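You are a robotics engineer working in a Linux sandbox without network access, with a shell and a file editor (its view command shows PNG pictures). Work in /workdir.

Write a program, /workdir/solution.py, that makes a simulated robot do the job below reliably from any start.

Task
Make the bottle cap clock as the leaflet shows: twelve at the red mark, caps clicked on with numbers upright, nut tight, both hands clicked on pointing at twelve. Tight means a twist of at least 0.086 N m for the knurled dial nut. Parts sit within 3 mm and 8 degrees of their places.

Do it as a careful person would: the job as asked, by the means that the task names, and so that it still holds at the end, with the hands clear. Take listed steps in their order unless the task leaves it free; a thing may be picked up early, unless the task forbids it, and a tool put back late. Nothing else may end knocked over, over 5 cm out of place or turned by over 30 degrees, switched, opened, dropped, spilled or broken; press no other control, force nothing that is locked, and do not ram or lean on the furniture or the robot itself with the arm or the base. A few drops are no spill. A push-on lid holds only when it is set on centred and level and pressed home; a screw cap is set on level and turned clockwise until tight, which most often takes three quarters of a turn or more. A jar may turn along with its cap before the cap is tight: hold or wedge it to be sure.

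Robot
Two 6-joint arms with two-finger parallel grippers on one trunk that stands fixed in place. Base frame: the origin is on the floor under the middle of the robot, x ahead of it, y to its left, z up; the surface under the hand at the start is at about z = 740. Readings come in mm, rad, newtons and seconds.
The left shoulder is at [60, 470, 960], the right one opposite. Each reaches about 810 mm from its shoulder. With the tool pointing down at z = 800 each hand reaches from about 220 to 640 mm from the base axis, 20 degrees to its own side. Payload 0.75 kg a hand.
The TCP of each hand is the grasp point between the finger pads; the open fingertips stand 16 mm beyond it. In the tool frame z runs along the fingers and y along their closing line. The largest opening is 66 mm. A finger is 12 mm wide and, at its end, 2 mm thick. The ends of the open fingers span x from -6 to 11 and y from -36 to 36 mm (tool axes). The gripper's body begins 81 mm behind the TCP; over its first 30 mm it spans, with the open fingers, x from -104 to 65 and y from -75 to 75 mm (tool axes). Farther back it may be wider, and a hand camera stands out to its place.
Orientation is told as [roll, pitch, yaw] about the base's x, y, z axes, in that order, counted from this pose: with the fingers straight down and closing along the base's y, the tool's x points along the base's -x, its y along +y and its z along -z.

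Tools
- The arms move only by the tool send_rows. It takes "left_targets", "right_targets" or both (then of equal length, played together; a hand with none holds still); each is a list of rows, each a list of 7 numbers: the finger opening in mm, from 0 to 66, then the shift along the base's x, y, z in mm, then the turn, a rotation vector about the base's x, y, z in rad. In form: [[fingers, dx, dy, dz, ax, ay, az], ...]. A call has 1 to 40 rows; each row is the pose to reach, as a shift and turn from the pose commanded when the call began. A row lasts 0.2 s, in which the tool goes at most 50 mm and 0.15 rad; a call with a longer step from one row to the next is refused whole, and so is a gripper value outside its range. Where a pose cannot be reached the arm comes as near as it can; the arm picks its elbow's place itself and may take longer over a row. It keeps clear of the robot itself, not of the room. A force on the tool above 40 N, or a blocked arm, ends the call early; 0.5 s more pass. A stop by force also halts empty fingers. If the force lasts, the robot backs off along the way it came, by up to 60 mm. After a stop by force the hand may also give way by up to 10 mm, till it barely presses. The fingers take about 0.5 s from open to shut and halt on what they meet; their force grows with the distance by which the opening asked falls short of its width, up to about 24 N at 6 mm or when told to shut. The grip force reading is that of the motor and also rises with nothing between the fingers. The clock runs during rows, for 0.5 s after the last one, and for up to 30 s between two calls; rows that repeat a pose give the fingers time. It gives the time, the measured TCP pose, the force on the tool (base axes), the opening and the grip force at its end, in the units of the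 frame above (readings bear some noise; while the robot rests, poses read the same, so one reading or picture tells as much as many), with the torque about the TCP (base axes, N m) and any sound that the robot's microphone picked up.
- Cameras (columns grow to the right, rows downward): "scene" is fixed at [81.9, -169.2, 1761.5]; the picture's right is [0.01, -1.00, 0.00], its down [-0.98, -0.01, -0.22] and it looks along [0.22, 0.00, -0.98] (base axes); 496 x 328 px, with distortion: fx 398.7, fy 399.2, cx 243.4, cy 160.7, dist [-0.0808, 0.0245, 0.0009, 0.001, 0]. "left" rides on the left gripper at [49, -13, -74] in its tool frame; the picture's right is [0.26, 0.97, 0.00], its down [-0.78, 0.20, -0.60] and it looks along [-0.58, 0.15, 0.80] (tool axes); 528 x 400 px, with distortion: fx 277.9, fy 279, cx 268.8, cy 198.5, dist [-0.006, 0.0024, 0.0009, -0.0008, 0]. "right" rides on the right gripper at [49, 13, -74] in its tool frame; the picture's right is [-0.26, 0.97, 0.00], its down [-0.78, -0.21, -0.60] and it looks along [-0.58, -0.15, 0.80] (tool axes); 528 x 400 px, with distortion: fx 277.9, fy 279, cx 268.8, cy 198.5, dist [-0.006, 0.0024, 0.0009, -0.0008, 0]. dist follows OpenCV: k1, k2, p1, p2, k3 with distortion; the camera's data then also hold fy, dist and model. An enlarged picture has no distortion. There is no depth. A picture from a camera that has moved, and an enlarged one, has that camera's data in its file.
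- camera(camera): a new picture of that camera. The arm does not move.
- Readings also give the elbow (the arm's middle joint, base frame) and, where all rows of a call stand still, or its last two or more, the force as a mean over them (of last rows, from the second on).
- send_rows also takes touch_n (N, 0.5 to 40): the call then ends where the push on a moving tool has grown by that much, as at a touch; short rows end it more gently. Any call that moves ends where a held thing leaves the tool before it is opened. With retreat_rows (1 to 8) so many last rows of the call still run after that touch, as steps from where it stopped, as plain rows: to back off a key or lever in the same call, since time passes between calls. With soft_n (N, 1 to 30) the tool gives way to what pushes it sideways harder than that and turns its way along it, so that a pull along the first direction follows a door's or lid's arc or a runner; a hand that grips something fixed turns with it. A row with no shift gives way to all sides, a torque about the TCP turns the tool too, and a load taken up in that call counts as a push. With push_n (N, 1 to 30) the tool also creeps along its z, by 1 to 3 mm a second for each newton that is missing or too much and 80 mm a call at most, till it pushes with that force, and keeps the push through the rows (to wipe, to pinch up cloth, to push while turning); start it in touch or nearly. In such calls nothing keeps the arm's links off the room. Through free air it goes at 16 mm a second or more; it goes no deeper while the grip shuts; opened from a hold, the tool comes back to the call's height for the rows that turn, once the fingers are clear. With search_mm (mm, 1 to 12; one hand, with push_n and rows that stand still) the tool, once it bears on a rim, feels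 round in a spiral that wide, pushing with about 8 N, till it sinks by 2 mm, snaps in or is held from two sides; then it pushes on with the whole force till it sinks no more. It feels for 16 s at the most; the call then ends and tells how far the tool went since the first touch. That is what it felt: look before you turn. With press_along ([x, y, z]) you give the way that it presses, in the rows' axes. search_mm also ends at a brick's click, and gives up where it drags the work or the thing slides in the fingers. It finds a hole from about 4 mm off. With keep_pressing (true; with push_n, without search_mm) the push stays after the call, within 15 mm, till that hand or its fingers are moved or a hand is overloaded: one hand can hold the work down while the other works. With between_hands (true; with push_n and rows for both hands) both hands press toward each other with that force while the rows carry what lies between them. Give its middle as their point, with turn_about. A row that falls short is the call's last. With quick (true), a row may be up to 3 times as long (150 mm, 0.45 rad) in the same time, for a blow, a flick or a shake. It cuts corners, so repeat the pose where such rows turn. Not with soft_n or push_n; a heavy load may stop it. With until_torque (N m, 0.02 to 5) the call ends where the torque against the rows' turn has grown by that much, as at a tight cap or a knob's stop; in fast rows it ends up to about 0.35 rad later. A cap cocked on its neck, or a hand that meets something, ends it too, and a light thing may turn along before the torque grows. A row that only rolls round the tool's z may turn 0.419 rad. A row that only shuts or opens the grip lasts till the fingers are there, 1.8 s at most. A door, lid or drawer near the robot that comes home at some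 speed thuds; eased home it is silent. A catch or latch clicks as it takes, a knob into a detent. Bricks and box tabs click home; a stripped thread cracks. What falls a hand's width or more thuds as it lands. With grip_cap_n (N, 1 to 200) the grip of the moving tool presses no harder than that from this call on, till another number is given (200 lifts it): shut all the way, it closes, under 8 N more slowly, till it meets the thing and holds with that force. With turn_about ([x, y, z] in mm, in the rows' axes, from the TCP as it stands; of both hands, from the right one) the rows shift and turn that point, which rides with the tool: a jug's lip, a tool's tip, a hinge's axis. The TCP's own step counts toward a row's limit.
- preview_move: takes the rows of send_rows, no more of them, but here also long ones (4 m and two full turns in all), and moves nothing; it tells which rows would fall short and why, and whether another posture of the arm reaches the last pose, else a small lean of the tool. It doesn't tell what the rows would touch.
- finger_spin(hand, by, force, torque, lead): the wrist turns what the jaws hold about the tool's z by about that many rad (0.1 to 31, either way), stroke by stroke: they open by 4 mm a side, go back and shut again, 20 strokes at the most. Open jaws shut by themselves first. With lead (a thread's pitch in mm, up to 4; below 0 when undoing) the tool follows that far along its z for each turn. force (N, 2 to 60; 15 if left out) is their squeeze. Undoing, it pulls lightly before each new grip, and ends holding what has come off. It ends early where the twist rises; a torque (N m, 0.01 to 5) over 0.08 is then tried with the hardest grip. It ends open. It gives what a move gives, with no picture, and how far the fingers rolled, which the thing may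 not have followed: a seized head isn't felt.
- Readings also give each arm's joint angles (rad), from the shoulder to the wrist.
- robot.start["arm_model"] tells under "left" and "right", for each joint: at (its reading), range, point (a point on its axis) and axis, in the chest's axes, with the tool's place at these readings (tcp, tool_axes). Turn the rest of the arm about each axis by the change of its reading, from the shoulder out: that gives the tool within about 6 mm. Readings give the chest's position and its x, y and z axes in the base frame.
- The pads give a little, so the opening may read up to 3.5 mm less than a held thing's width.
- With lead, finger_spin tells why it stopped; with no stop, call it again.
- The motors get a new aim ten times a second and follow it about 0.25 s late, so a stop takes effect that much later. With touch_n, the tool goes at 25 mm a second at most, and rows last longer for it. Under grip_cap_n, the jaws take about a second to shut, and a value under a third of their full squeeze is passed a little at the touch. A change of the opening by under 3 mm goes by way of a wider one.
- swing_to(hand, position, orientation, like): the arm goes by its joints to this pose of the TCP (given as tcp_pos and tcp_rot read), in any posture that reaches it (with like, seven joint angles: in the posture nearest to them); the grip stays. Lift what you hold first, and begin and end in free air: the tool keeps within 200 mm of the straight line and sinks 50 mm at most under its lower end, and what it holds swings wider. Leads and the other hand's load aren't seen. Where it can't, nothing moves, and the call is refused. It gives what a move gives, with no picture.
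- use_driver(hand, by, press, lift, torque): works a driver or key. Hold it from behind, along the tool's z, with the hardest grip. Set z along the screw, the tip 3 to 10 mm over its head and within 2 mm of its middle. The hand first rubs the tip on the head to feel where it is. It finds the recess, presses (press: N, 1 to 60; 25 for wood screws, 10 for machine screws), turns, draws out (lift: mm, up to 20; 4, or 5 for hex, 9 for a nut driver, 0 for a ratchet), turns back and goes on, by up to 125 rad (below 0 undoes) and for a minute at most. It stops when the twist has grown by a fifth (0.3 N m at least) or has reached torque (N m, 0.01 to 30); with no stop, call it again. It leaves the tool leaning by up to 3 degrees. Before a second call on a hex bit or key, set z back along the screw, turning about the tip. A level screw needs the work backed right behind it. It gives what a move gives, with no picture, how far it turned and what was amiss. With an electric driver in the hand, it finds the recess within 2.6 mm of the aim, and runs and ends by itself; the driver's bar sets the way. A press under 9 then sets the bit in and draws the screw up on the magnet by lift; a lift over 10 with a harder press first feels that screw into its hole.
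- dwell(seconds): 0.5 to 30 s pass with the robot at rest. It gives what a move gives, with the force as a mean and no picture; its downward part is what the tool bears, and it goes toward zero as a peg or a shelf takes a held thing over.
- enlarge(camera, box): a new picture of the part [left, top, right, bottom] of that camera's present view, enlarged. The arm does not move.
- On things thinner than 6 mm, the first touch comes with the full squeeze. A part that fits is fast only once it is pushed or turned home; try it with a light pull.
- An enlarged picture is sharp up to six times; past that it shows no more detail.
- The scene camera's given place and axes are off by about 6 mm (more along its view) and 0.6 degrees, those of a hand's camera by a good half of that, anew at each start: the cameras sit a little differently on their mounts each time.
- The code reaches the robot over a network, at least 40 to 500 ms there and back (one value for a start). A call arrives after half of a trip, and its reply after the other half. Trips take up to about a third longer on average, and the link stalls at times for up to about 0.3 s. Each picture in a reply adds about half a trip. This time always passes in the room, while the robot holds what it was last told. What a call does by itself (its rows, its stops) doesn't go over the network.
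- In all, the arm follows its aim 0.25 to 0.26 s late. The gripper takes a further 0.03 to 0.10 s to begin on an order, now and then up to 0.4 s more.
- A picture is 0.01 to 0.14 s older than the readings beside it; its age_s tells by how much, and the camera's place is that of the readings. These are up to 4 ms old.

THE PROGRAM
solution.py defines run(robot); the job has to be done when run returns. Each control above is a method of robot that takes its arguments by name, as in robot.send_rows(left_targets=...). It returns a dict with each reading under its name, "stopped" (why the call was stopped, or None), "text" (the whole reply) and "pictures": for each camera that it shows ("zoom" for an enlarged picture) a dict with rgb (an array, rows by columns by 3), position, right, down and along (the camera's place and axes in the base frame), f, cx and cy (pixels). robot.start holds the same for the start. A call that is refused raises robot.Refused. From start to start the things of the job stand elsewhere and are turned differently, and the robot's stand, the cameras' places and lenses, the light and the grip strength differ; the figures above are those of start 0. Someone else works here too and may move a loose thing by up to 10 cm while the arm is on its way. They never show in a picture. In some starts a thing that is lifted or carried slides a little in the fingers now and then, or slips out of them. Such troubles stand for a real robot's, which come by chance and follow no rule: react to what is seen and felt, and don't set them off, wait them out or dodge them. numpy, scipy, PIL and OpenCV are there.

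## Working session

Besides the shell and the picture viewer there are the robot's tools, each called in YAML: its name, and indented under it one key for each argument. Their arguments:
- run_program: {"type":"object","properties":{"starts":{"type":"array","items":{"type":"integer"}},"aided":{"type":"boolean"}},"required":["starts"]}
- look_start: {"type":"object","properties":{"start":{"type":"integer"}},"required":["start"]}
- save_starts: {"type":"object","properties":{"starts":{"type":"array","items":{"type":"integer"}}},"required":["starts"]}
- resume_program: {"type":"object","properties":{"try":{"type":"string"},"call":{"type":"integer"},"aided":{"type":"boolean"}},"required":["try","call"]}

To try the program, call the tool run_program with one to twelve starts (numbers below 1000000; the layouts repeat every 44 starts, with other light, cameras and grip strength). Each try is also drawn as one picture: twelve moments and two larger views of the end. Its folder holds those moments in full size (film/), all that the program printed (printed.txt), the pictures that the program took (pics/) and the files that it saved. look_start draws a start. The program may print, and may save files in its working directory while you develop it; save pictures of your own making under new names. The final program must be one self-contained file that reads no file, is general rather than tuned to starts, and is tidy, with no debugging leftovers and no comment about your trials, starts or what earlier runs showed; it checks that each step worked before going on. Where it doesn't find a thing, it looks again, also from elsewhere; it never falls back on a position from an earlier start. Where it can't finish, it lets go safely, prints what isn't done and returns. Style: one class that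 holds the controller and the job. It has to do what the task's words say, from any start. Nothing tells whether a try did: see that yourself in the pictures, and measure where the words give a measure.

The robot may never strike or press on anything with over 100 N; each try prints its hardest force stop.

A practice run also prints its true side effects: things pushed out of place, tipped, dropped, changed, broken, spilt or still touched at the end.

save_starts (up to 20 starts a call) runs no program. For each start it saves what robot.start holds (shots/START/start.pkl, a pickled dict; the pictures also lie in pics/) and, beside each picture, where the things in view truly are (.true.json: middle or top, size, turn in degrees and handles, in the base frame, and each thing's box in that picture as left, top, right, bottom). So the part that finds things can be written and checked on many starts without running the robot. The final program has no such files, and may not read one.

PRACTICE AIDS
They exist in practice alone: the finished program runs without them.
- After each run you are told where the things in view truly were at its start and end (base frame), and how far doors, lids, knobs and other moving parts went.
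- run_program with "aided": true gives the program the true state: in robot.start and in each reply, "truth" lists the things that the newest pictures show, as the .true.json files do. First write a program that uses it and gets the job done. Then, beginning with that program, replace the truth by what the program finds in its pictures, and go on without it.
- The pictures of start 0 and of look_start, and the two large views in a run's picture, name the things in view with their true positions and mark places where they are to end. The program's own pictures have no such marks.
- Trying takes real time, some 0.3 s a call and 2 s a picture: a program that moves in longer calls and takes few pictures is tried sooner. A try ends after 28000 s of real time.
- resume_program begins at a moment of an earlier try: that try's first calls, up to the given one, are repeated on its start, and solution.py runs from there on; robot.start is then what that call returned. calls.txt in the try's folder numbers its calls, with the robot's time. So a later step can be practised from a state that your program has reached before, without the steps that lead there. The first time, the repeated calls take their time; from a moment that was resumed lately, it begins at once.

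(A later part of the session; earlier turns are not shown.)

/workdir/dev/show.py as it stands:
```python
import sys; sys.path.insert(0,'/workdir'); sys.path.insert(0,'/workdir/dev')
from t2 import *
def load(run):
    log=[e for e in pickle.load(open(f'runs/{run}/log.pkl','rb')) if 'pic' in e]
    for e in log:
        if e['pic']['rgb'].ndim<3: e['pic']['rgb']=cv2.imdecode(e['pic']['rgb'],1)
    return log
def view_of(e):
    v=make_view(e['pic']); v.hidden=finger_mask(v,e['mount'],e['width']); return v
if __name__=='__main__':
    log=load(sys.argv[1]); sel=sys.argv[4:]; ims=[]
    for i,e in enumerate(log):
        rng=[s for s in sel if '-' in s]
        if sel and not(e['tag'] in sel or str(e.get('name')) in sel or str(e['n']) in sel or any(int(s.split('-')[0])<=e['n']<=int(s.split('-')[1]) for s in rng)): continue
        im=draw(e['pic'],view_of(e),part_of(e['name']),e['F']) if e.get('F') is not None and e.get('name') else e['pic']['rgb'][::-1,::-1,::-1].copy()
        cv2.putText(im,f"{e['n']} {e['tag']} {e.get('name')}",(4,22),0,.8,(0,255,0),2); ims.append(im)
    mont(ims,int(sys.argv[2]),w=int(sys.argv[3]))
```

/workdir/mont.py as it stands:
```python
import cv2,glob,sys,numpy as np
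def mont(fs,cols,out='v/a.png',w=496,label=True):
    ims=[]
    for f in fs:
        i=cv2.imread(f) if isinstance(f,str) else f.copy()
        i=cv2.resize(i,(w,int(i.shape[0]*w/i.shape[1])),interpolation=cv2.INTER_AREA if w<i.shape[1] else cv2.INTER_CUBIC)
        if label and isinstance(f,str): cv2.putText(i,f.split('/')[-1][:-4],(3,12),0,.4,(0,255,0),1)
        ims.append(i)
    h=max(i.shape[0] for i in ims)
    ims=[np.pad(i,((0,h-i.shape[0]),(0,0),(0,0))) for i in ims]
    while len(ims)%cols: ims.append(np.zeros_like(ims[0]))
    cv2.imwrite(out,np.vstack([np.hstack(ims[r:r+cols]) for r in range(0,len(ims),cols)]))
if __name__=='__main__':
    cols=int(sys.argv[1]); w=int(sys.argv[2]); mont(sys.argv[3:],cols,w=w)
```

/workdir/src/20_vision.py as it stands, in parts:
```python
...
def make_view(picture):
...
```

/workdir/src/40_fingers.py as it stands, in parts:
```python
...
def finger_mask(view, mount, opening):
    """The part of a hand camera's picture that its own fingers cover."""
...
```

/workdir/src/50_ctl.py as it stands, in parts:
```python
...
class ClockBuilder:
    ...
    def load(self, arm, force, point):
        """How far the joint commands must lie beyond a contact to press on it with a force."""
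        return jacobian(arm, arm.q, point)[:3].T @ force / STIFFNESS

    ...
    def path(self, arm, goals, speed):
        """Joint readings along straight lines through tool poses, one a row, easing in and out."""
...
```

View /workdir/v/a.png

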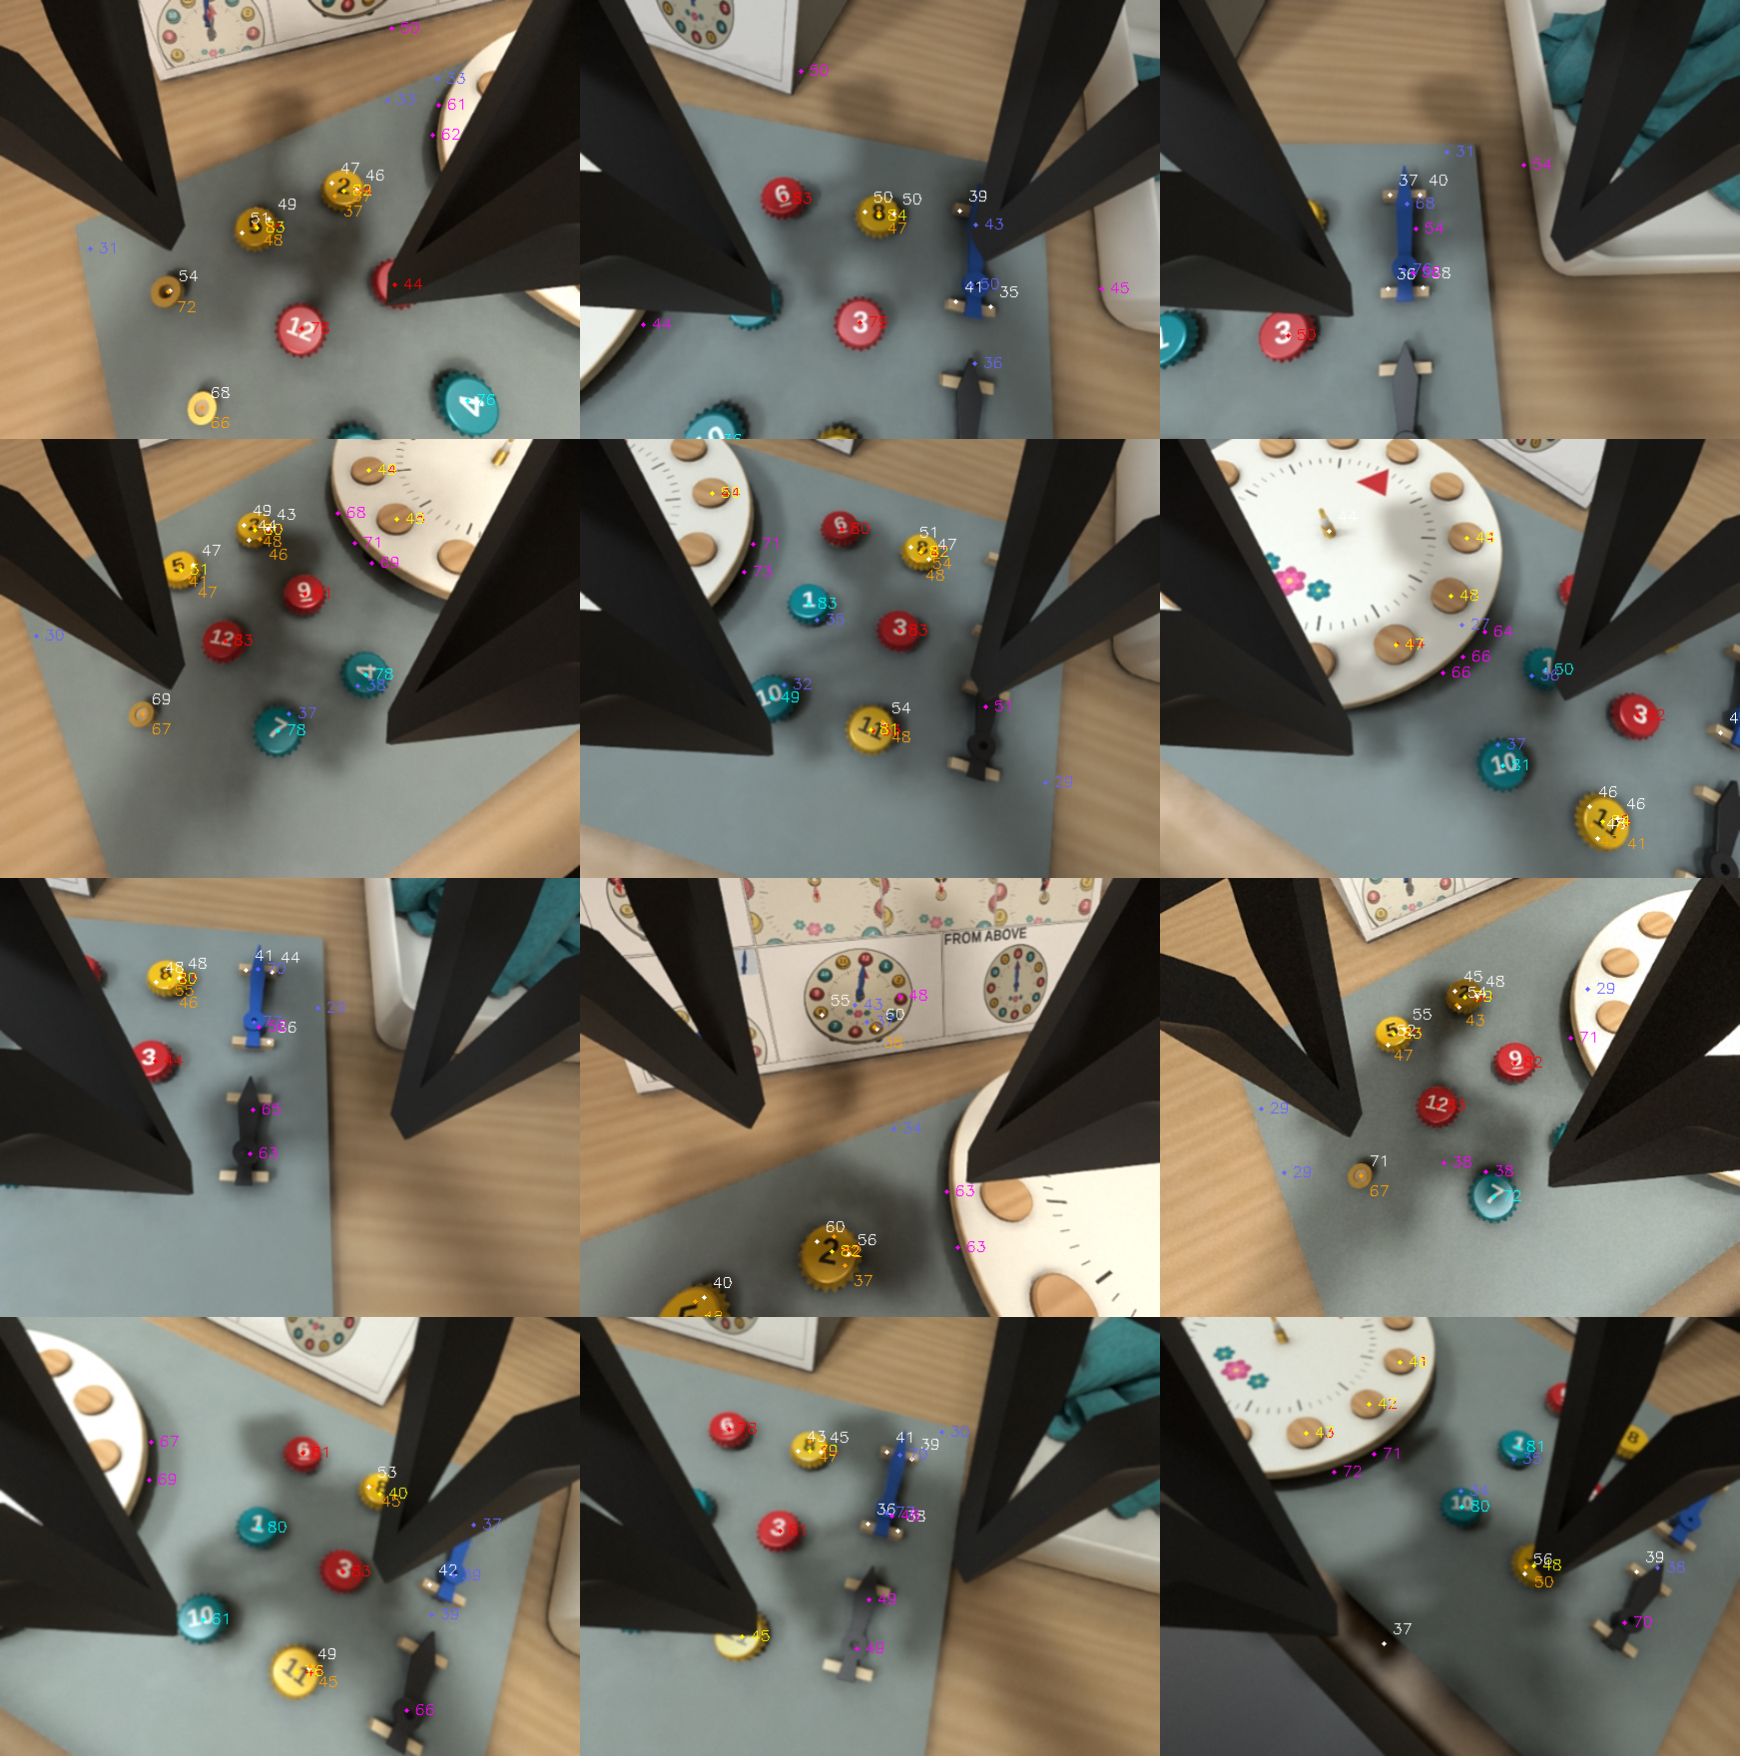

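```bash
cd /workdir && grep -a -A40 "plan washer" runs/013_start16/printed.txt | cut -c1-170 | grep -v press; python3 dev/show.py 013_start16 4 440 washer "hour hand" "minute hand"
```

```text
485s #245 plan washer left 0.0 0.07
495s #249 seen washer 22 [ 0.85  2.8  -3.11]
500s #254 seen washer 0 [-0.36  0.6  -0.67]
504s #257 at grip True [ 0.63 -0.21  0.08]
511s #262 held 13.8 [-0.28  0.38  0.06] [ 0.5  -0.42  0.02] [(21, 25), (22, 24)] dial [-0.72  0.46 -0.32]
SETBACK not seen in hand
530s #277 plan hour hand right 0.0 0.03
537s #280 seen hour hand 22 [-1.37  1.18  1.32]
543s #285 seen hour hand 0 [-0.07  0.09  0.46]
550s #290 at grip True [ 0.38  0.49 -0.  ]
557s #295 held 14.0 [-0.38  0.24  1.39] [ 1.05  1.08 -1.11] [(50, 53), (4, 8), (11, 20)] dial [-0.03 -0.   -0.2 ]
566s #304 held 14.0 [-0.34  0.2   1.23] [ 1.97  0.82 -1.4 ] [(49, 52), (2, 8), (11, 20)] dial [-0.26 -0.36 -0.13]
570s #307 hover True [-0.24 -0.09 15.12]
572s #308  down [ 0.27 -0.52 10.4 ] [-1.3 -0.8 -0.6]
574s #309  down [-0.02 -1.16  7.09] [-1.1 -3.3  0.2]
575s #310  down [-0.05 -0.57  2.9 ] [-0.6 -1.5 -1.2]
  [311] send_rows ['heard: snap']
577s #311  down [-0.19 -0.37  1.22] [-0.8 -2.1 -0.8]
578s #312  down [ 0.21 -0.04  0.62] [ 0.1 -0.3  3.3]
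591s #324 result [-0.03  0.09  0.03] [ 0.34 -0.25 -0.19] [(72, 80), (17, 26), (15, 20)]
591s #324 plan minute hand right 0.0 0.01
597s #327 seen minute hand 22 [-1.81 -0.39  1.76]
609s #337 seen minute hand 0 [0.08 0.19 0.13]
609s #337 at grip True [-0.5  -0.18 -0.06]
616s #342 held 14.0 [ 1.36  0.37 -2.83] [-2.49 -1.01 -0.52] [(62, 74), (0, 7), (15, 20)] dial [-0.25 -0.42 -0.2 ]
623s #349 held 14.0 [-0.8   0.    1.46] [-2.97  0.22 -1.26] [(57, 62), (2, 7), (12, 20)] dial [-0.16 -0.38 -0.17]
637s #359 hover True [-0.26  0.    9.34]
639s #360  down [0.9  1.81 7.96] [1.4 1.2 4.7]
640s #361  down [1.15 2.15 7.92] [-0.2 -1.   1.9]
  [364] send_rows ['heard: snap']
```

View /workdir/v/a.png

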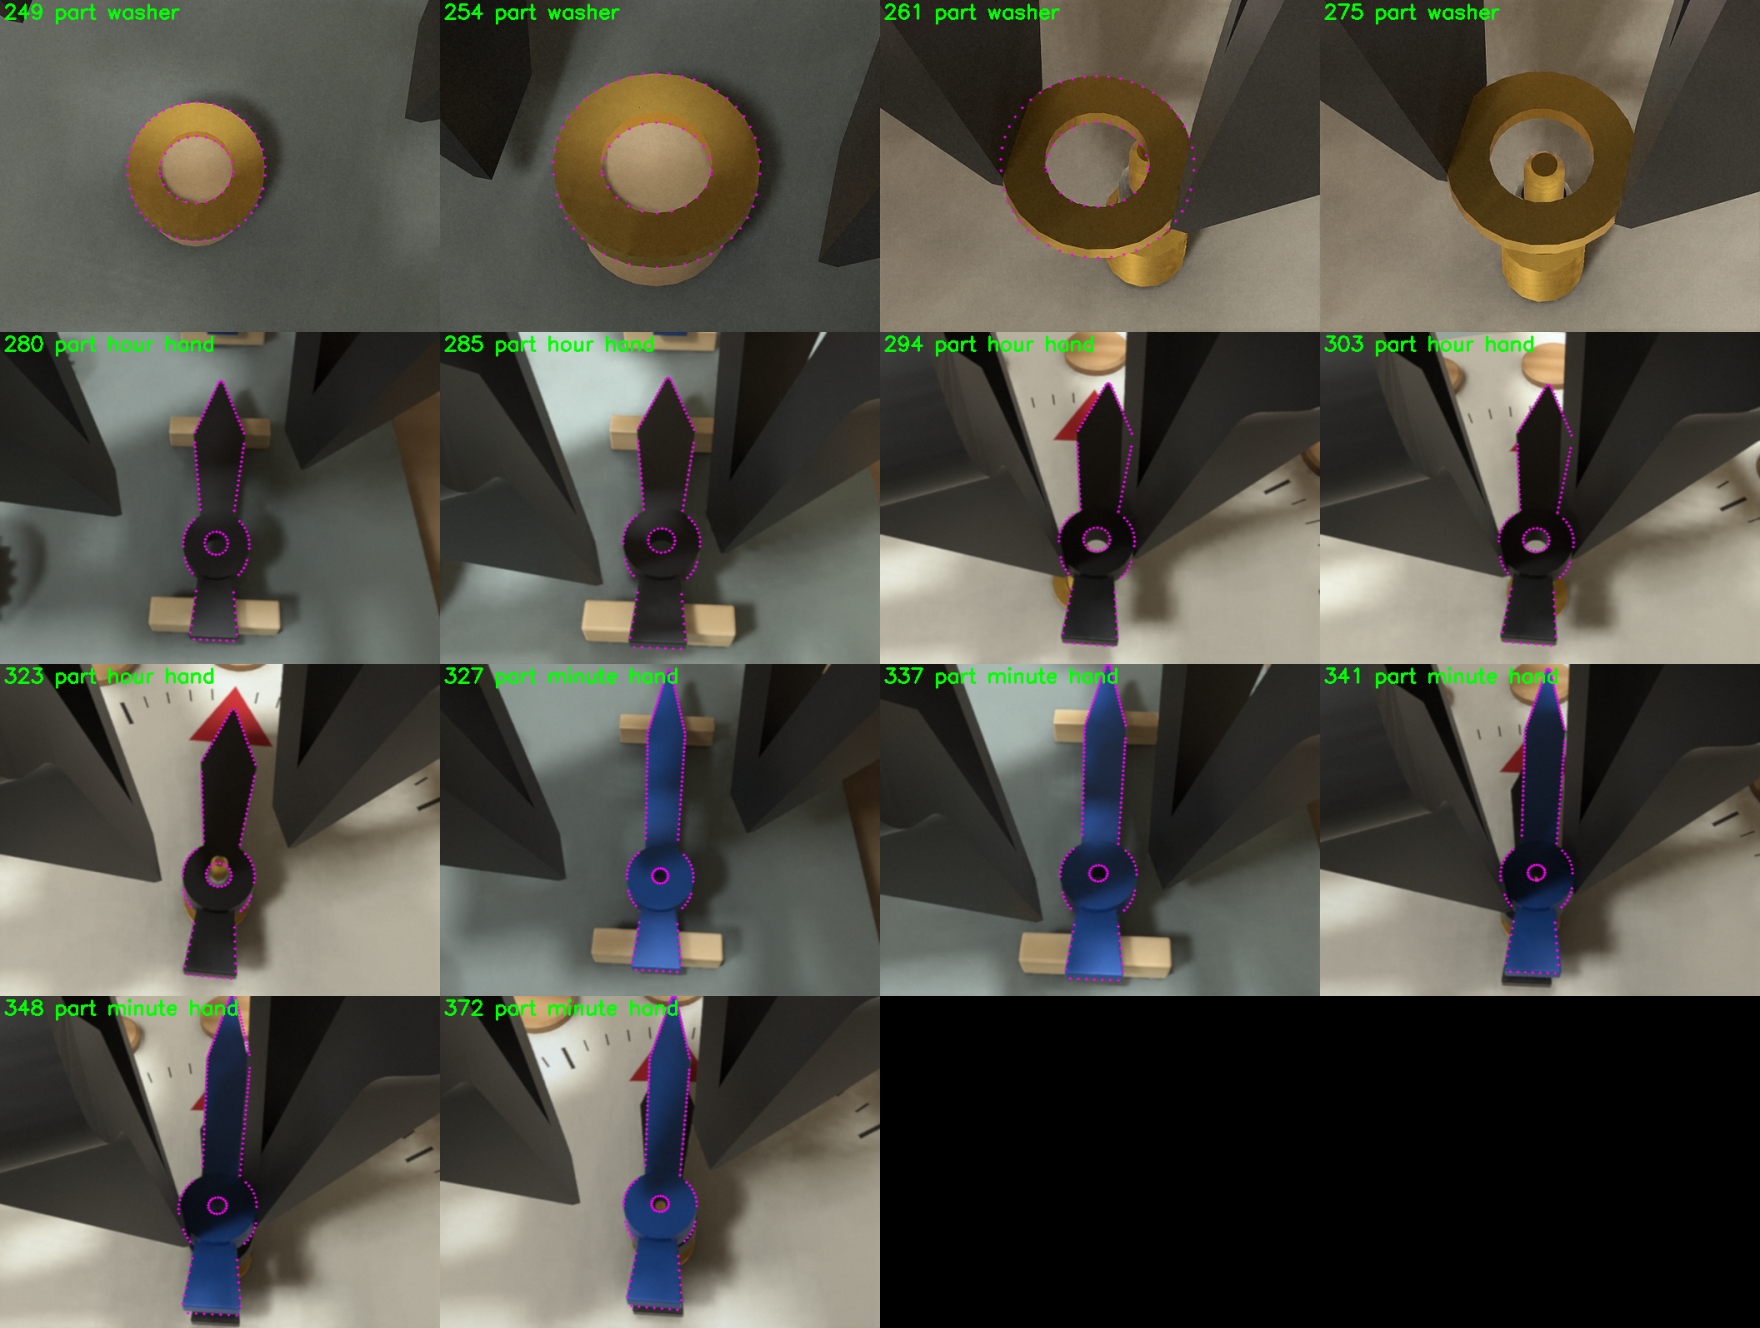

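```bash
cd /workdir && grep -a " plan \| held " runs/013_start1[06]/printed.txt | cut -c11-150 | head -40; python3 dev/show.py 013_start10 3 560 "cap 10"
```

```text
tart10/printed.txt:500s #175 plan 1 right 0.15 0.05
tart10/printed.txt:529s #195 held 30.2 [0.34 0.31 0.35] [-1.5   0.65  0.05] [(57, 57), (19, 19), (30, 34)] dial [-1.28 -0.27 -0.83]
tart10/printed.txt:545s #209 held 30.2 [0.36 0.32 0.33] [-1.57  0.75  0.09] [(57, 57), (18, 19), (32, 34)] dial [-1.42 -0.44 -0.28]
tart10/printed.txt:565s #226 plan 3 right 0.0 0.01
tart10/printed.txt:591s #246 held 30.5 [ 0.26 -0.86  0.49] [-2.29 -0.74  0.11] [(73, 73), (12, 12), (36, 37)] dial [-0.27  0.19  0.6 ]
tart10/printed.txt:604s #258 held 30.5 [ 0.23 -0.87  0.53] [-2.22 -0.75  0.11] [(73, 73), (12, 12), (36, 37)] dial [-0.57  0.02  0.09]
tart10/printed.txt:621s #272 plan 6 right 0.0 0.01
tart10/printed.txt:646s #290 held 31.1 [ 0.56 -0.69  0.45] [-1.26 -0.36  0.35] [(93, 93), (12, 12), (40, 41)] dial [ 0.88 -0.59  0.  ]
tart10/printed.txt:655s #299 held 31.1 [ 0.56 -0.71  0.46] [-1.22 -0.34  0.35] [(93, 93), (12, 12), (40, 41)] dial [ 0.51 -0.39 -0.18]
tart10/printed.txt:673s #314 plan 9 left 0.0 0.06
tart10/printed.txt:715s #343 held 30.5 [-0.36 -0.24 -0.14] [0.21 0.9  0.33] [(93, 93), (15, 15), (26, 36)] dial [-0.01  0.23 -1.45]
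tart10/printed.txt:730s #357 held 30.5 [-0.34 -0.4   0.12] [-0.48  0.45 -0.02] [(93, 93), (16, 16), (34, 37)] dial [-0.12  0.25 -0.87]
tart10/printed.txt:762s #383 plan 10 right 0.4 0.26
tart10/printed.txt:793s #399 held 27.8 [-0.74  0.48 -0.92] [-1.41 -9.86 -0.5 ] [(107, 107), (17, 21), (21, 40)] dial [-0.24 -0.71 -0.16]
tart10/printed.txt:  [401] send_rows ['stopped in row 3 (right hand): the held thing left the tool; the commanded pose is now the measured o
tart10/printed.txt:SETBACK stopped in row 3 (right hand): the held thing left the tool; the commanded pose is now the measured one
tart10/printed.txt:800s #404 plan washer left 0.5 0.4
tart16/printed.txt:297s #107 plan 1 right 0.0 0.03
tart16/printed.txt:318s #122 held 30.5 [-0.51  0.5   0.77] [1.11 1.48 0.03] [(57, 57), (15, 15), (32, 35)] dial [-1.31 -0.35 -0.02]
tart16/printed.txt:333s #135 held 30.5 [-0.52  0.53  0.84] [1.23 1.54 0.06] [(57, 57), (15, 15), (31, 36)] dial [-1.24 -0.7  -0.22]
tart16/printed.txt:363s #160 plan 3 left 0.3 0.25
tart16/printed.txt:378s #166 plan 6 left 0.0 0.07
tart16/printed.txt:386s #171 plan 9 left 0.0 0.01
tart16/printed.txt:402s #183 held 31.1 [ 0.1  -0.19  0.16] [-0.8   0.74 -0.12] [(93, 93), (15, 15), (35, 37)] dial [-0.11  0.12  1.32]
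tart16/printed.txt:422s #199 plan 10 right 0.3 0.18
tart16/printed.txt:447s #213 held 30.0 [-0.19 -1.24  0.44] [-0.05 -1.04 -0.29] [(104, 107), (17, 21), (25, 41)] dial [ 0.16 -0.79 -0.47]
tart16/printed.txt:463s #227 held 30.0 [-0.33 -1.88  0.22] [-0.97 -0.11 -0.19] [(106, 107), (14, 21), (27, 42)] dial [-0.6  -0.84 -0.72]
tart16/printed.txt:485s #245 plan washer left 0.0 0.07
tart16/printed.txt:511s #262 held 13.8 [-0.28  0.38  0.06] [ 0.5  -0.42  0.02] [(21, 25), (22, 24)] dial [-0.72  0.46 -0.32]
tart16/printed.txt:530s #277 plan hour hand right 0.0 0.03
tart16/printed.txt:557s #295 held 14.0 [-0.38  0.24  1.39] [ 1.05  1.08 -1.11] [(50, 53), (4, 8), (11, 20)] dial [-0.03 -0.   -0.2 ]
tart16/printed.txt:566s #304 held 14.0 [-0.34  0.2   1.23] [ 1.97  0.82 -1.4 ] [(49, 52), (2, 8), (11, 20)] dial [-0.26 -0.36 -0.13]
tart16/printed.txt:591s #324 plan minute hand right 0.0 0.01
tart16/printed.txt:616s #342 held 14.0 [ 1.36  0.37 -2.83] [-2.49 -1.01 -0.52] [(62, 74), (0, 7), (15, 20)] dial [-0.25 -0.42 -0.2 ]
tart16/printed.txt:623s #349 held 14.0 [-0.8   0.    1.46] [-2.97  0.22 -1.26] [(57, 62), (2, 7), (12, 20)] dial [-0.16 -0.38 -0.17]
```

View /workdir/v/a.png

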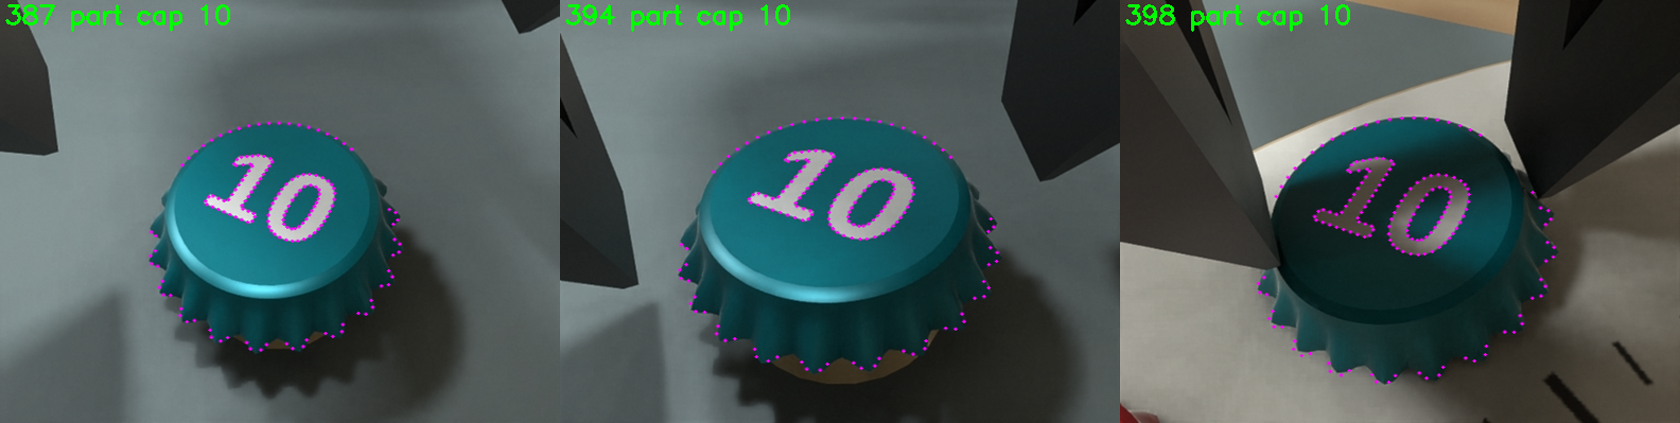

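```bash
cd /workdir && python3 - <<'E'
import pickle,numpy as np
R=pickle.load(open('runs/013_start10/replies.pkl','rb'))
for i in range(392,402):
    n,kw,r=R[i]; print(i+1,n,r.get('time'),r.get('right_gripper_width'),r.get('right_gripper_force'),r.get('right_tcp_pos'),len(kw.get('right_targets',[])))
for i in range(360,372):
    n,kw,r=pickle.load(open('runs/013_start16/replies.pkl','rb'))[i]; print(i+1,n,r.get('right_gripper_width'),r.get('right_tcp_pos'),r.get('right_contact_force'),[l for l in r['text'].split('\n') if 'heard' in l])
E
grep -a -A22 "plan 1 right" runs/013_start16/printed.txt | cut -c1-120; python3 -c "
import json;t=json.load(open('/workdir/shots/3/pics/000_scene.true.json'));
for x in (t if isinstance(t,list) else t['things']): print(x)" | cut -c1-230 | tail -9
```

```text
393 send_rows 784.0 41.0 0.0 [347.2, -229.3, 777.5] 3
394 enlarge None None None None 0
395 send_rows 785.6 28.6 32.7 [347.8, -228.6, 779.0] 3
396 send_rows 787.6 27.8 32.6 [347.1, -227.8, 830.8] 7
397 send_rows 792.7 27.8 33.0 [468.8, 16.2, 796.4] 22
398 enlarge None None None None 0
399 camera None None None None 0
400 send_rows 794.6 27.8 33.3 [470.9, 15.9, 797.0] 3
401 send_rows 795.9 0.0 18.6 [480.2, 10.1, 796.9] 3
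402 send_rows 797.4 50.0 0.0 [474.5, 13.7, 797.5] 3
361 send_rows 14.0 [310.5, -0.2, 816.2] [-0.2, -1.0, 1.9] []
362 send_rows 14.0 [310.0, -1.7, 816.1] [-0.6, -2.1, 2.5] []
363 send_rows 14.0 [308.6, -3.5, 812.2] [-0.3, 1.6, 2.1] []
364 send_rows 14.0 [308.8, -3.0, 810.0] [1.3, 0.9, 11.8] ['heard: snap']
365 send_rows 14.0 [308.8, -3.0, 809.8] [-1.9, -0.8, 16.3] []
366 send_rows 14.0 [308.9, -2.9, 809.6] [-0.2, 0.1, 20.1] []
367 send_rows 14.0 [309.0, -3.2, 809.4] [-0.2, -0.6, 22.4] []
368 send_rows 14.0 [309.0, -3.0, 808.3] [0.8, 1.7, 28.8] []
369 send_rows 14.0 [308.7, -2.8, 810.3] [-2.6, -4.0, 0.1] ['heard: pop']
370 send_rows 25.1 [309.3, -1.8, 810.6] [-1.9, -2.5, -1.0] []
371 send_rows 25.1 [309.0, -0.1, 834.8] [-0.6, -0.6, 0.0] []
372 enlarge None None None []
297s #107 plan 1 right 0.0 0.03
302s #109 seen cap 1 22 [0.2  1.81 3.89]
308s #114 seen cap 1 0 [-0.22  0.1   0.43]
312s #117 at grip True [-0.23  0.63 -0.28]
318s #122 held 30.5 [-0.51  0.5   0.77] [1.11 1.48 0.03] [(57, 57), (15, 15), (32, 35)] dial [-1.31 -0.35 -0.02]
333s #135 held 30.5 [-0.52  0.53  0.84] [1.23 1.54 0.06] [(57, 57), (15, 15), (31, 36)] dial [-1.24 -0.7  -0.22]
346s #145 hover True [-0.11 -0.05  5.33]
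347s #146  down [-0.49  0.08  2.8 ] [ 0.6 -1.   0.1]
349s #147  down [0.85 0.9  1.73] [-0.9 -0.2 -0.5]
350s #148  down [0.43 0.85 1.75] [-0.6 -0.1 -0.3]
352s #149  press 5 [0.12 0.67 1.05] [2.37 2.62 2.76]
353s #150  press 9 [0.03 0.28 0.98] [0.93 0.28 4.87]
354s #151  press 13 [0.05 0.18 0.67] [ 0.34 -0.31  8.13]
355s #152  press 17 [0.41 0.26 0.04] [ 0.7   0.73 12.99]
357s #153  press 21 [ 0.45  0.3  -0.05] [ 1.76  0.9  17.46]
358s #154  press 25 [ 0.44  0.28 -0.11] [ 1.33  1.01 21.7 ]
359s #155  press 29 [ 0.51  0.37 -0.24] [ 1.65  1.14 25.92]
363s #160 result [ 0.14  0.1  -1.26] [-0.28  0.34 -0.11] [(57, 57), (9, 9), (47, 48)]
363s #160 plan 3 left 0.3 0.25
SETBACK the cap 3 is not where it was
378s #166 plan 6 left 0.0 0.07
SETBACK the cap 6 is not where it was
386s #171 plan 9 left 0.0 0.01
{'name': 'number six cap', 'centre': [586.0, -185.0, 760.0], 'size': [32.0, 32.0, 6.0], 'yaw': -59.0, 'tilt': 0, 'foot_top_z': [757.0, 763.0], 'box': [282, 211, 295, 222]}
{'name': 'number seven cap', 'centre': [442.0, 223.0, 760.0], 'size': [32.0, 32.0, 6.0], 'yaw': -149.0, 'tilt': 0, 'foot_top_z': [757.0, 763.0], 'box': [202, 102, 211, 111]}
{'name': 'number eight cap', 'centre': [587.0, -250.0, 760.0], 'size': [32.0, 32.0, 6.0], 'yaw': -77.0, 'tilt': 0, 'foot_top_z': [757.0, 763.0], 'box': [290, 234, 303, 246]}
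{'name': 'number nine cap', 'centre': [513.0, 159.0, 760.0], 'size': [32.0, 32.0, 6.0], 'yaw': -114.0, 'tilt': 0, 'foot_top_z': [757.0, 763.0], 'box': [228, 115, 238, 123]}
{'name': 'number ten cap', 'centre': [446.0, -186.0, 760.0], 'size': [32.0, 32.0, 6.0], 'yaw': -49.0, 'tilt': 0, 'foot_top_z': [757.0, 763.0], 'box': [230, 223, 243, 235]}
{'name': 'number eleven cap', 'centre': [447.0, -251.0, 760.0], 'size': [32.0, 32.0, 6.0], 'yaw': -97.0, 'tilt': 0, 'foot_top_z': [757.0, 763.0], 'box': [236, 247, 249, 260]}
{'name': 'number twelve cap', 'centre': [512.0, 224.0, 760.0], 'size': [32.0, 32.0, 6.0], 'yaw': -134.0, 'tilt': 0, 'foot_top_z': [757.0, 763.0], 'box': [223, 98, 233, 107]}
{'name': 'knurled dial nut', 'centre': [567.0, 292.0, 758.0], 'size': [20.0, 19.0, 6.0], 'yaw': 91.0, 'tilt': 0, 'foot_top_z': [755.0, 761.0], 'box': [237, 81, 243, 87]}
{'name': 'hour hand', 'centre': [474.0, -319.0, 760.0], 'size': [16.0, 72.0, 6.0], 'yaw': -89.0, 'tilt': 0, 'foot_top_z': [757.0, 762.0], 'box': [244, 273, 275, 283]}
```

```bash
cd /workdir && python3 - <<'E'
import json,numpy as np,glob
names=set()
for s in range(44):
    T={}
    for f in glob.glob(f'shots/{s}/pics/*.true.json'):
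        t=json.load(open(f))
        for x in (t if isinstance(t,list) else t['things']): T[x['name']]=x
    names|=set(T)
    if s in(0,3,16):
        for n,x in T.items():
            if 'cap' not in n.split()[-1:]: print(s,{k:v for k,v in x.items() if k!='box'})
print(names)
E
python3 - <<'E'
import sys; sys.path.insert(0,'/workdir'); import os; os.chdir('/workdir')
import cv2
from mont import mont
ims=[]
for s,b in ((24,(20,60,400,300)),(8,(20,60,400,300)),(25,(20,60,400,300)),(17,(20,60,400,300))):
    i=cv2.imread(f'shots/{s}/pics/000_scene.png'); ims.append(i[b[1]:b[3],b[0]:b[2]])
mont(ims,2,w=760)
E
```

```text
0 {'name': 'clock dial', 'centre': [376.0, -126.0, 773.0], 'size': [240.0, 240.0, 48.0], 'yaw': -89.0, 'tilt': 0, 'foot_top_z': [749.0, 796.0]}
0 {'name': 'brass washer', 'centre': [353.0, 179.0, 758.0], 'size': [16.0, 16.0, 2.0], 'yaw': 91.0, 'tilt': 0, 'foot_top_z': [757.0, 759.0]}
0 {'name': 'knurled dial nut', 'centre': [423.0, 180.0, 758.0], 'size': [20.0, 19.0, 6.0], 'yaw': 91.0, 'tilt': 0, 'foot_top_z': [755.0, 761.0]}
0 {'name': 'hour hand', 'centre': [331.0, -431.0, 760.0], 'size': [16.0, 72.0, 6.0], 'yaw': -89.0, 'tilt': 0, 'foot_top_z': [757.0, 762.0]}
3 {'name': 'clock dial', 'centre': [520.0, -13.0, 773.0], 'size': [240.0, 240.0, 48.0], 'yaw': -89.0, 'tilt': 0, 'foot_top_z': [749.0, 796.0]}
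3 {'name': 'brass washer', 'centre': [497.0, 292.0, 758.0], 'size': [16.0, 16.0, 2.0], 'yaw': 91.0, 'tilt': 0, 'foot_top_z': [757.0, 759.0]}
3 {'name': 'knurled dial nut', 'centre': [567.0, 292.0, 758.0], 'size': [20.0, 19.0, 6.0], 'yaw': 91.0, 'tilt': 0, 'foot_top_z': [755.0, 761.0]}
3 {'name': 'hour hand', 'centre': [474.0, -319.0, 760.0], 'size': [16.0, 72.0, 6.0], 'yaw': -89.0, 'tilt': 0, 'foot_top_z': [757.0, 762.0]}
16 {'name': 'clock dial', 'centre': [375.0, -25.0, 773.0], 'size': [240.0, 240.0, 48.0], 'yaw': -90.0, 'tilt': 0, 'foot_top_z': [749.0, 796.0]}
16 {'name': 'brass washer', 'centre': [355.0, 280.0, 758.0], 'size': [16.0, 16.0, 2.0], 'yaw': 90.0, 'tilt': 0, 'foot_top_z': [757.0, 759.0]}
16 {'name': 'knurled dial nut', 'centre': [425.0, 280.0, 758.0], 'size': [20.0, 19.0, 6.0], 'yaw': 90.0, 'tilt': 0, 'foot_top_z': [755.0, 761.0]}
16 {'name': 'hour hand', 'centre': [326.0, -330.0, 760.0], 'size': [16.0, 72.0, 6.0], 'yaw': -90.0, 'tilt': 0, 'foot_top_z': [757.0, 762.0]}
{'number five cap', 'brass washer', 'number ten cap', 'number three cap', 'number nine cap', 'number one cap', 'number eleven cap', 'knurled dial nut', 'number two cap', 'number six cap', 'number eight cap', 'hour hand', 'number twelve cap', 'clock dial', 'number seven cap', 'minute hand', 'number four cap'}
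```

View /workdir/v/a.png

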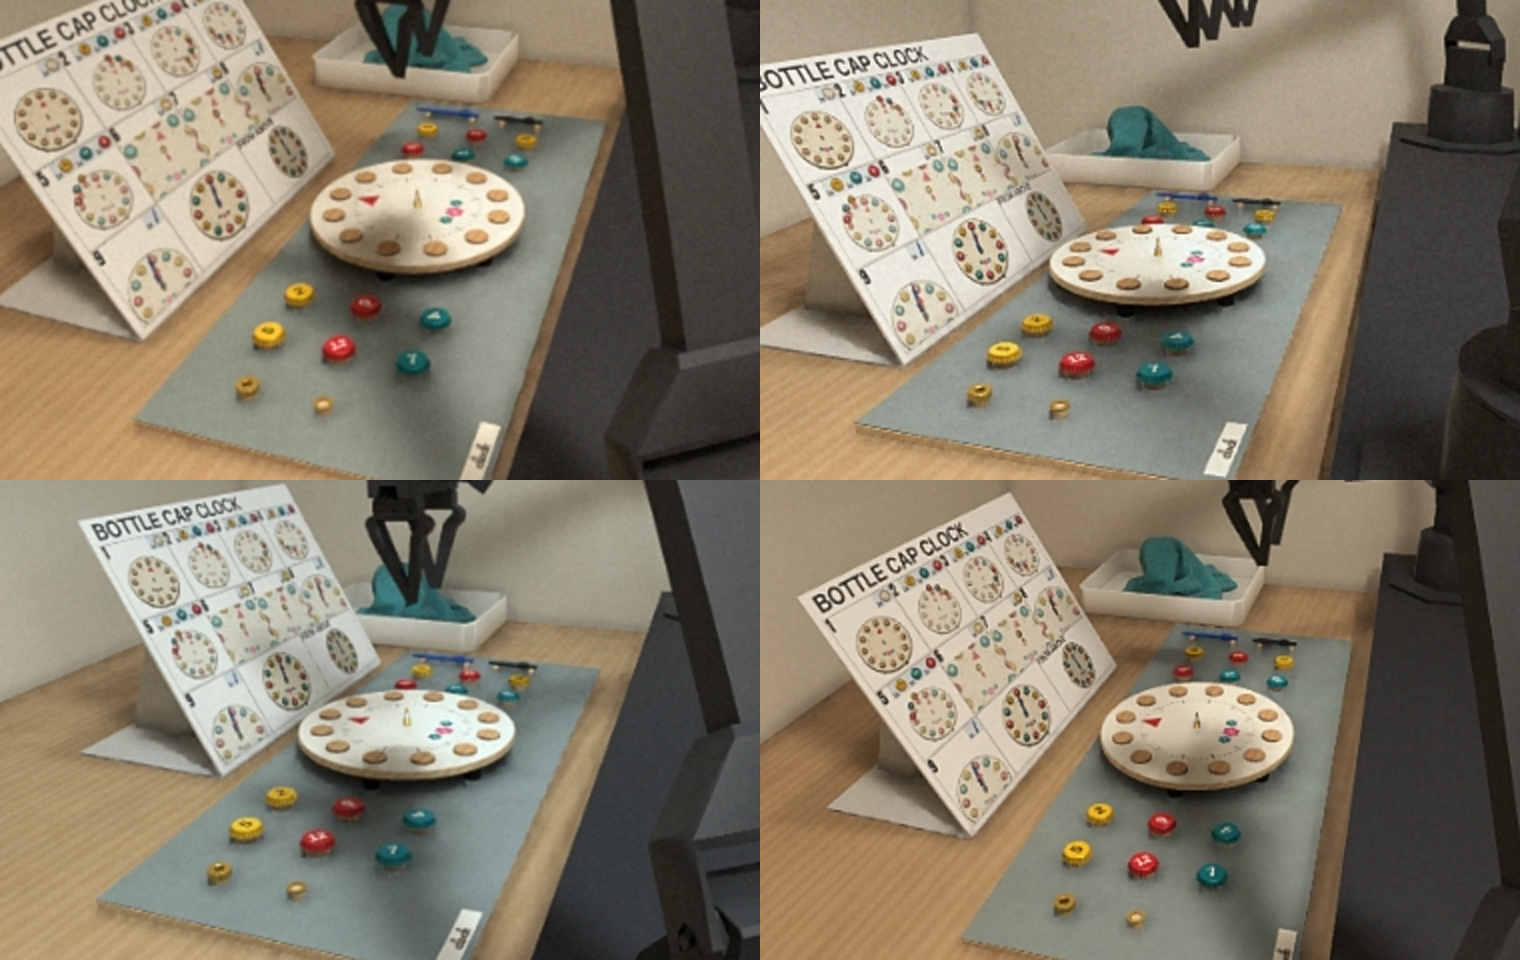

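```bash
cd /workdir && ls runs/013_start10/pics | grep png | tail -3; ls runs/013_start16/pics | grep png | tail -22 | tr '\n' ' '; python3 mont.py 3 560 $(ls runs/013_start10/pics/*left.png | tail -1) $(ls runs/013_start16/pics/*right.png | tail -2); grep -a -B3 -A3 "no dial" runs/013_start16/printed.txt | cut -c1-150
```

```text
462_zoom.png
466_zoom.png
467_left.png
281_right.png 286_zoom.png 291_zoom.png 298_zoom.png 299_left.png 313_zoom.png 318_zoom.png 323_zoom.png 333_zoom.png 334_right.png 342_zoom.png 343_right.png 363_zoom.png 364_right.png 367_zoom.png 378_zoom.png 382_zoom.png 383_right.png 389_zoom.png 390_right.png 414_zoom.png 415_right.png 395s #178 seen cap 9 0 [-0.06  0.13  0.08]
395s #178 at grip True [-0.03 -0.38 -0.22]
402s #183 held 31.1 [ 0.1  -0.19  0.16] [-0.8   0.74 -0.12] [(93, 93), (15, 15), (35, 37)] dial [-0.11  0.12  1.32]
SETBACK no dial
422s #199 plan 10 right 0.3 0.18
432s #202 seen cap 10 22 [-0.17 -0.52  3.23]
437s #206 seen cap 10 0 [ 0.21 -0.26  0.48]
```

View /workdir/v/a.png

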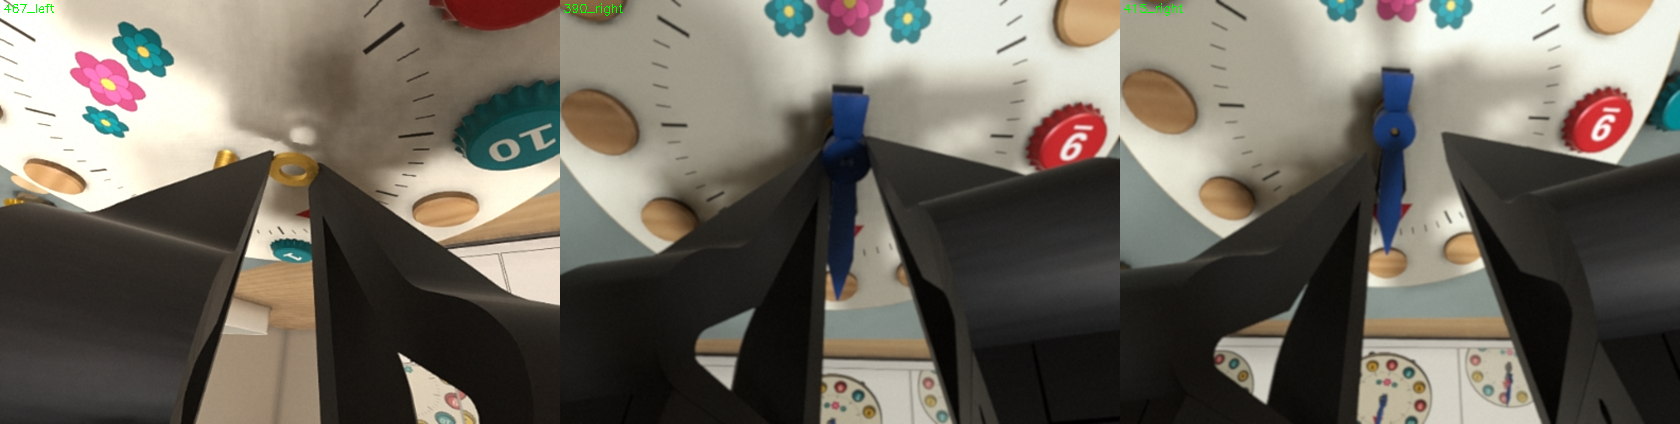

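```bash
cd /workdir && ls runs/013_start16/pics | grep "left.png" | tr '\n' ' '; cat > dev/t4.py <<'E'
import sys; sys.path.insert(0,'/workdir'); sys.path.insert(0,'/workdir/dev')
from show import *
import glob,json
log=load('013_start16'); ims=[]
fs=sorted(glob.glob('runs/013_start16/pics/*left.png'))[-3:-1]+['runs/013_start16/pics/390_right.png']
for f in fs:
    arm=f.split('_')[-1][:-4]; n=int(f.split('/')[-1][:3]); e=[e for e in log if e['arm']==arm and e['tag']=='part'][-1]
    j=json.load(open(f[:-3]+'json')); j['rgb']=cv2.imread(f)[...,::-1]; 
    if 'f' not in j: print(j.keys())
    v=make_view(j); w={0:31,1:14,2:14}[len(ims)]
    m=finger_mask(v,e['mount'],w); im=cv2.imread(f); im[...,2]=np.maximum(im[...,2],m*120); ims.append(im)
mont(ims,3,w=560)
E
python3 dev/t4.py
```

```text
000_left.png 042_left.png 045_left.png 049_left.png 052_left.png 054_left.png 057_left.png 060_left.png 063_left.png 066_left.png 068_left.png 071_left.png 074_left.png 082_left.png 093_left.png 100_left.png 107_left.png 117_left.png 124_left.png 131_left.png 216_left.png 230_left.png 299_left.png 
```

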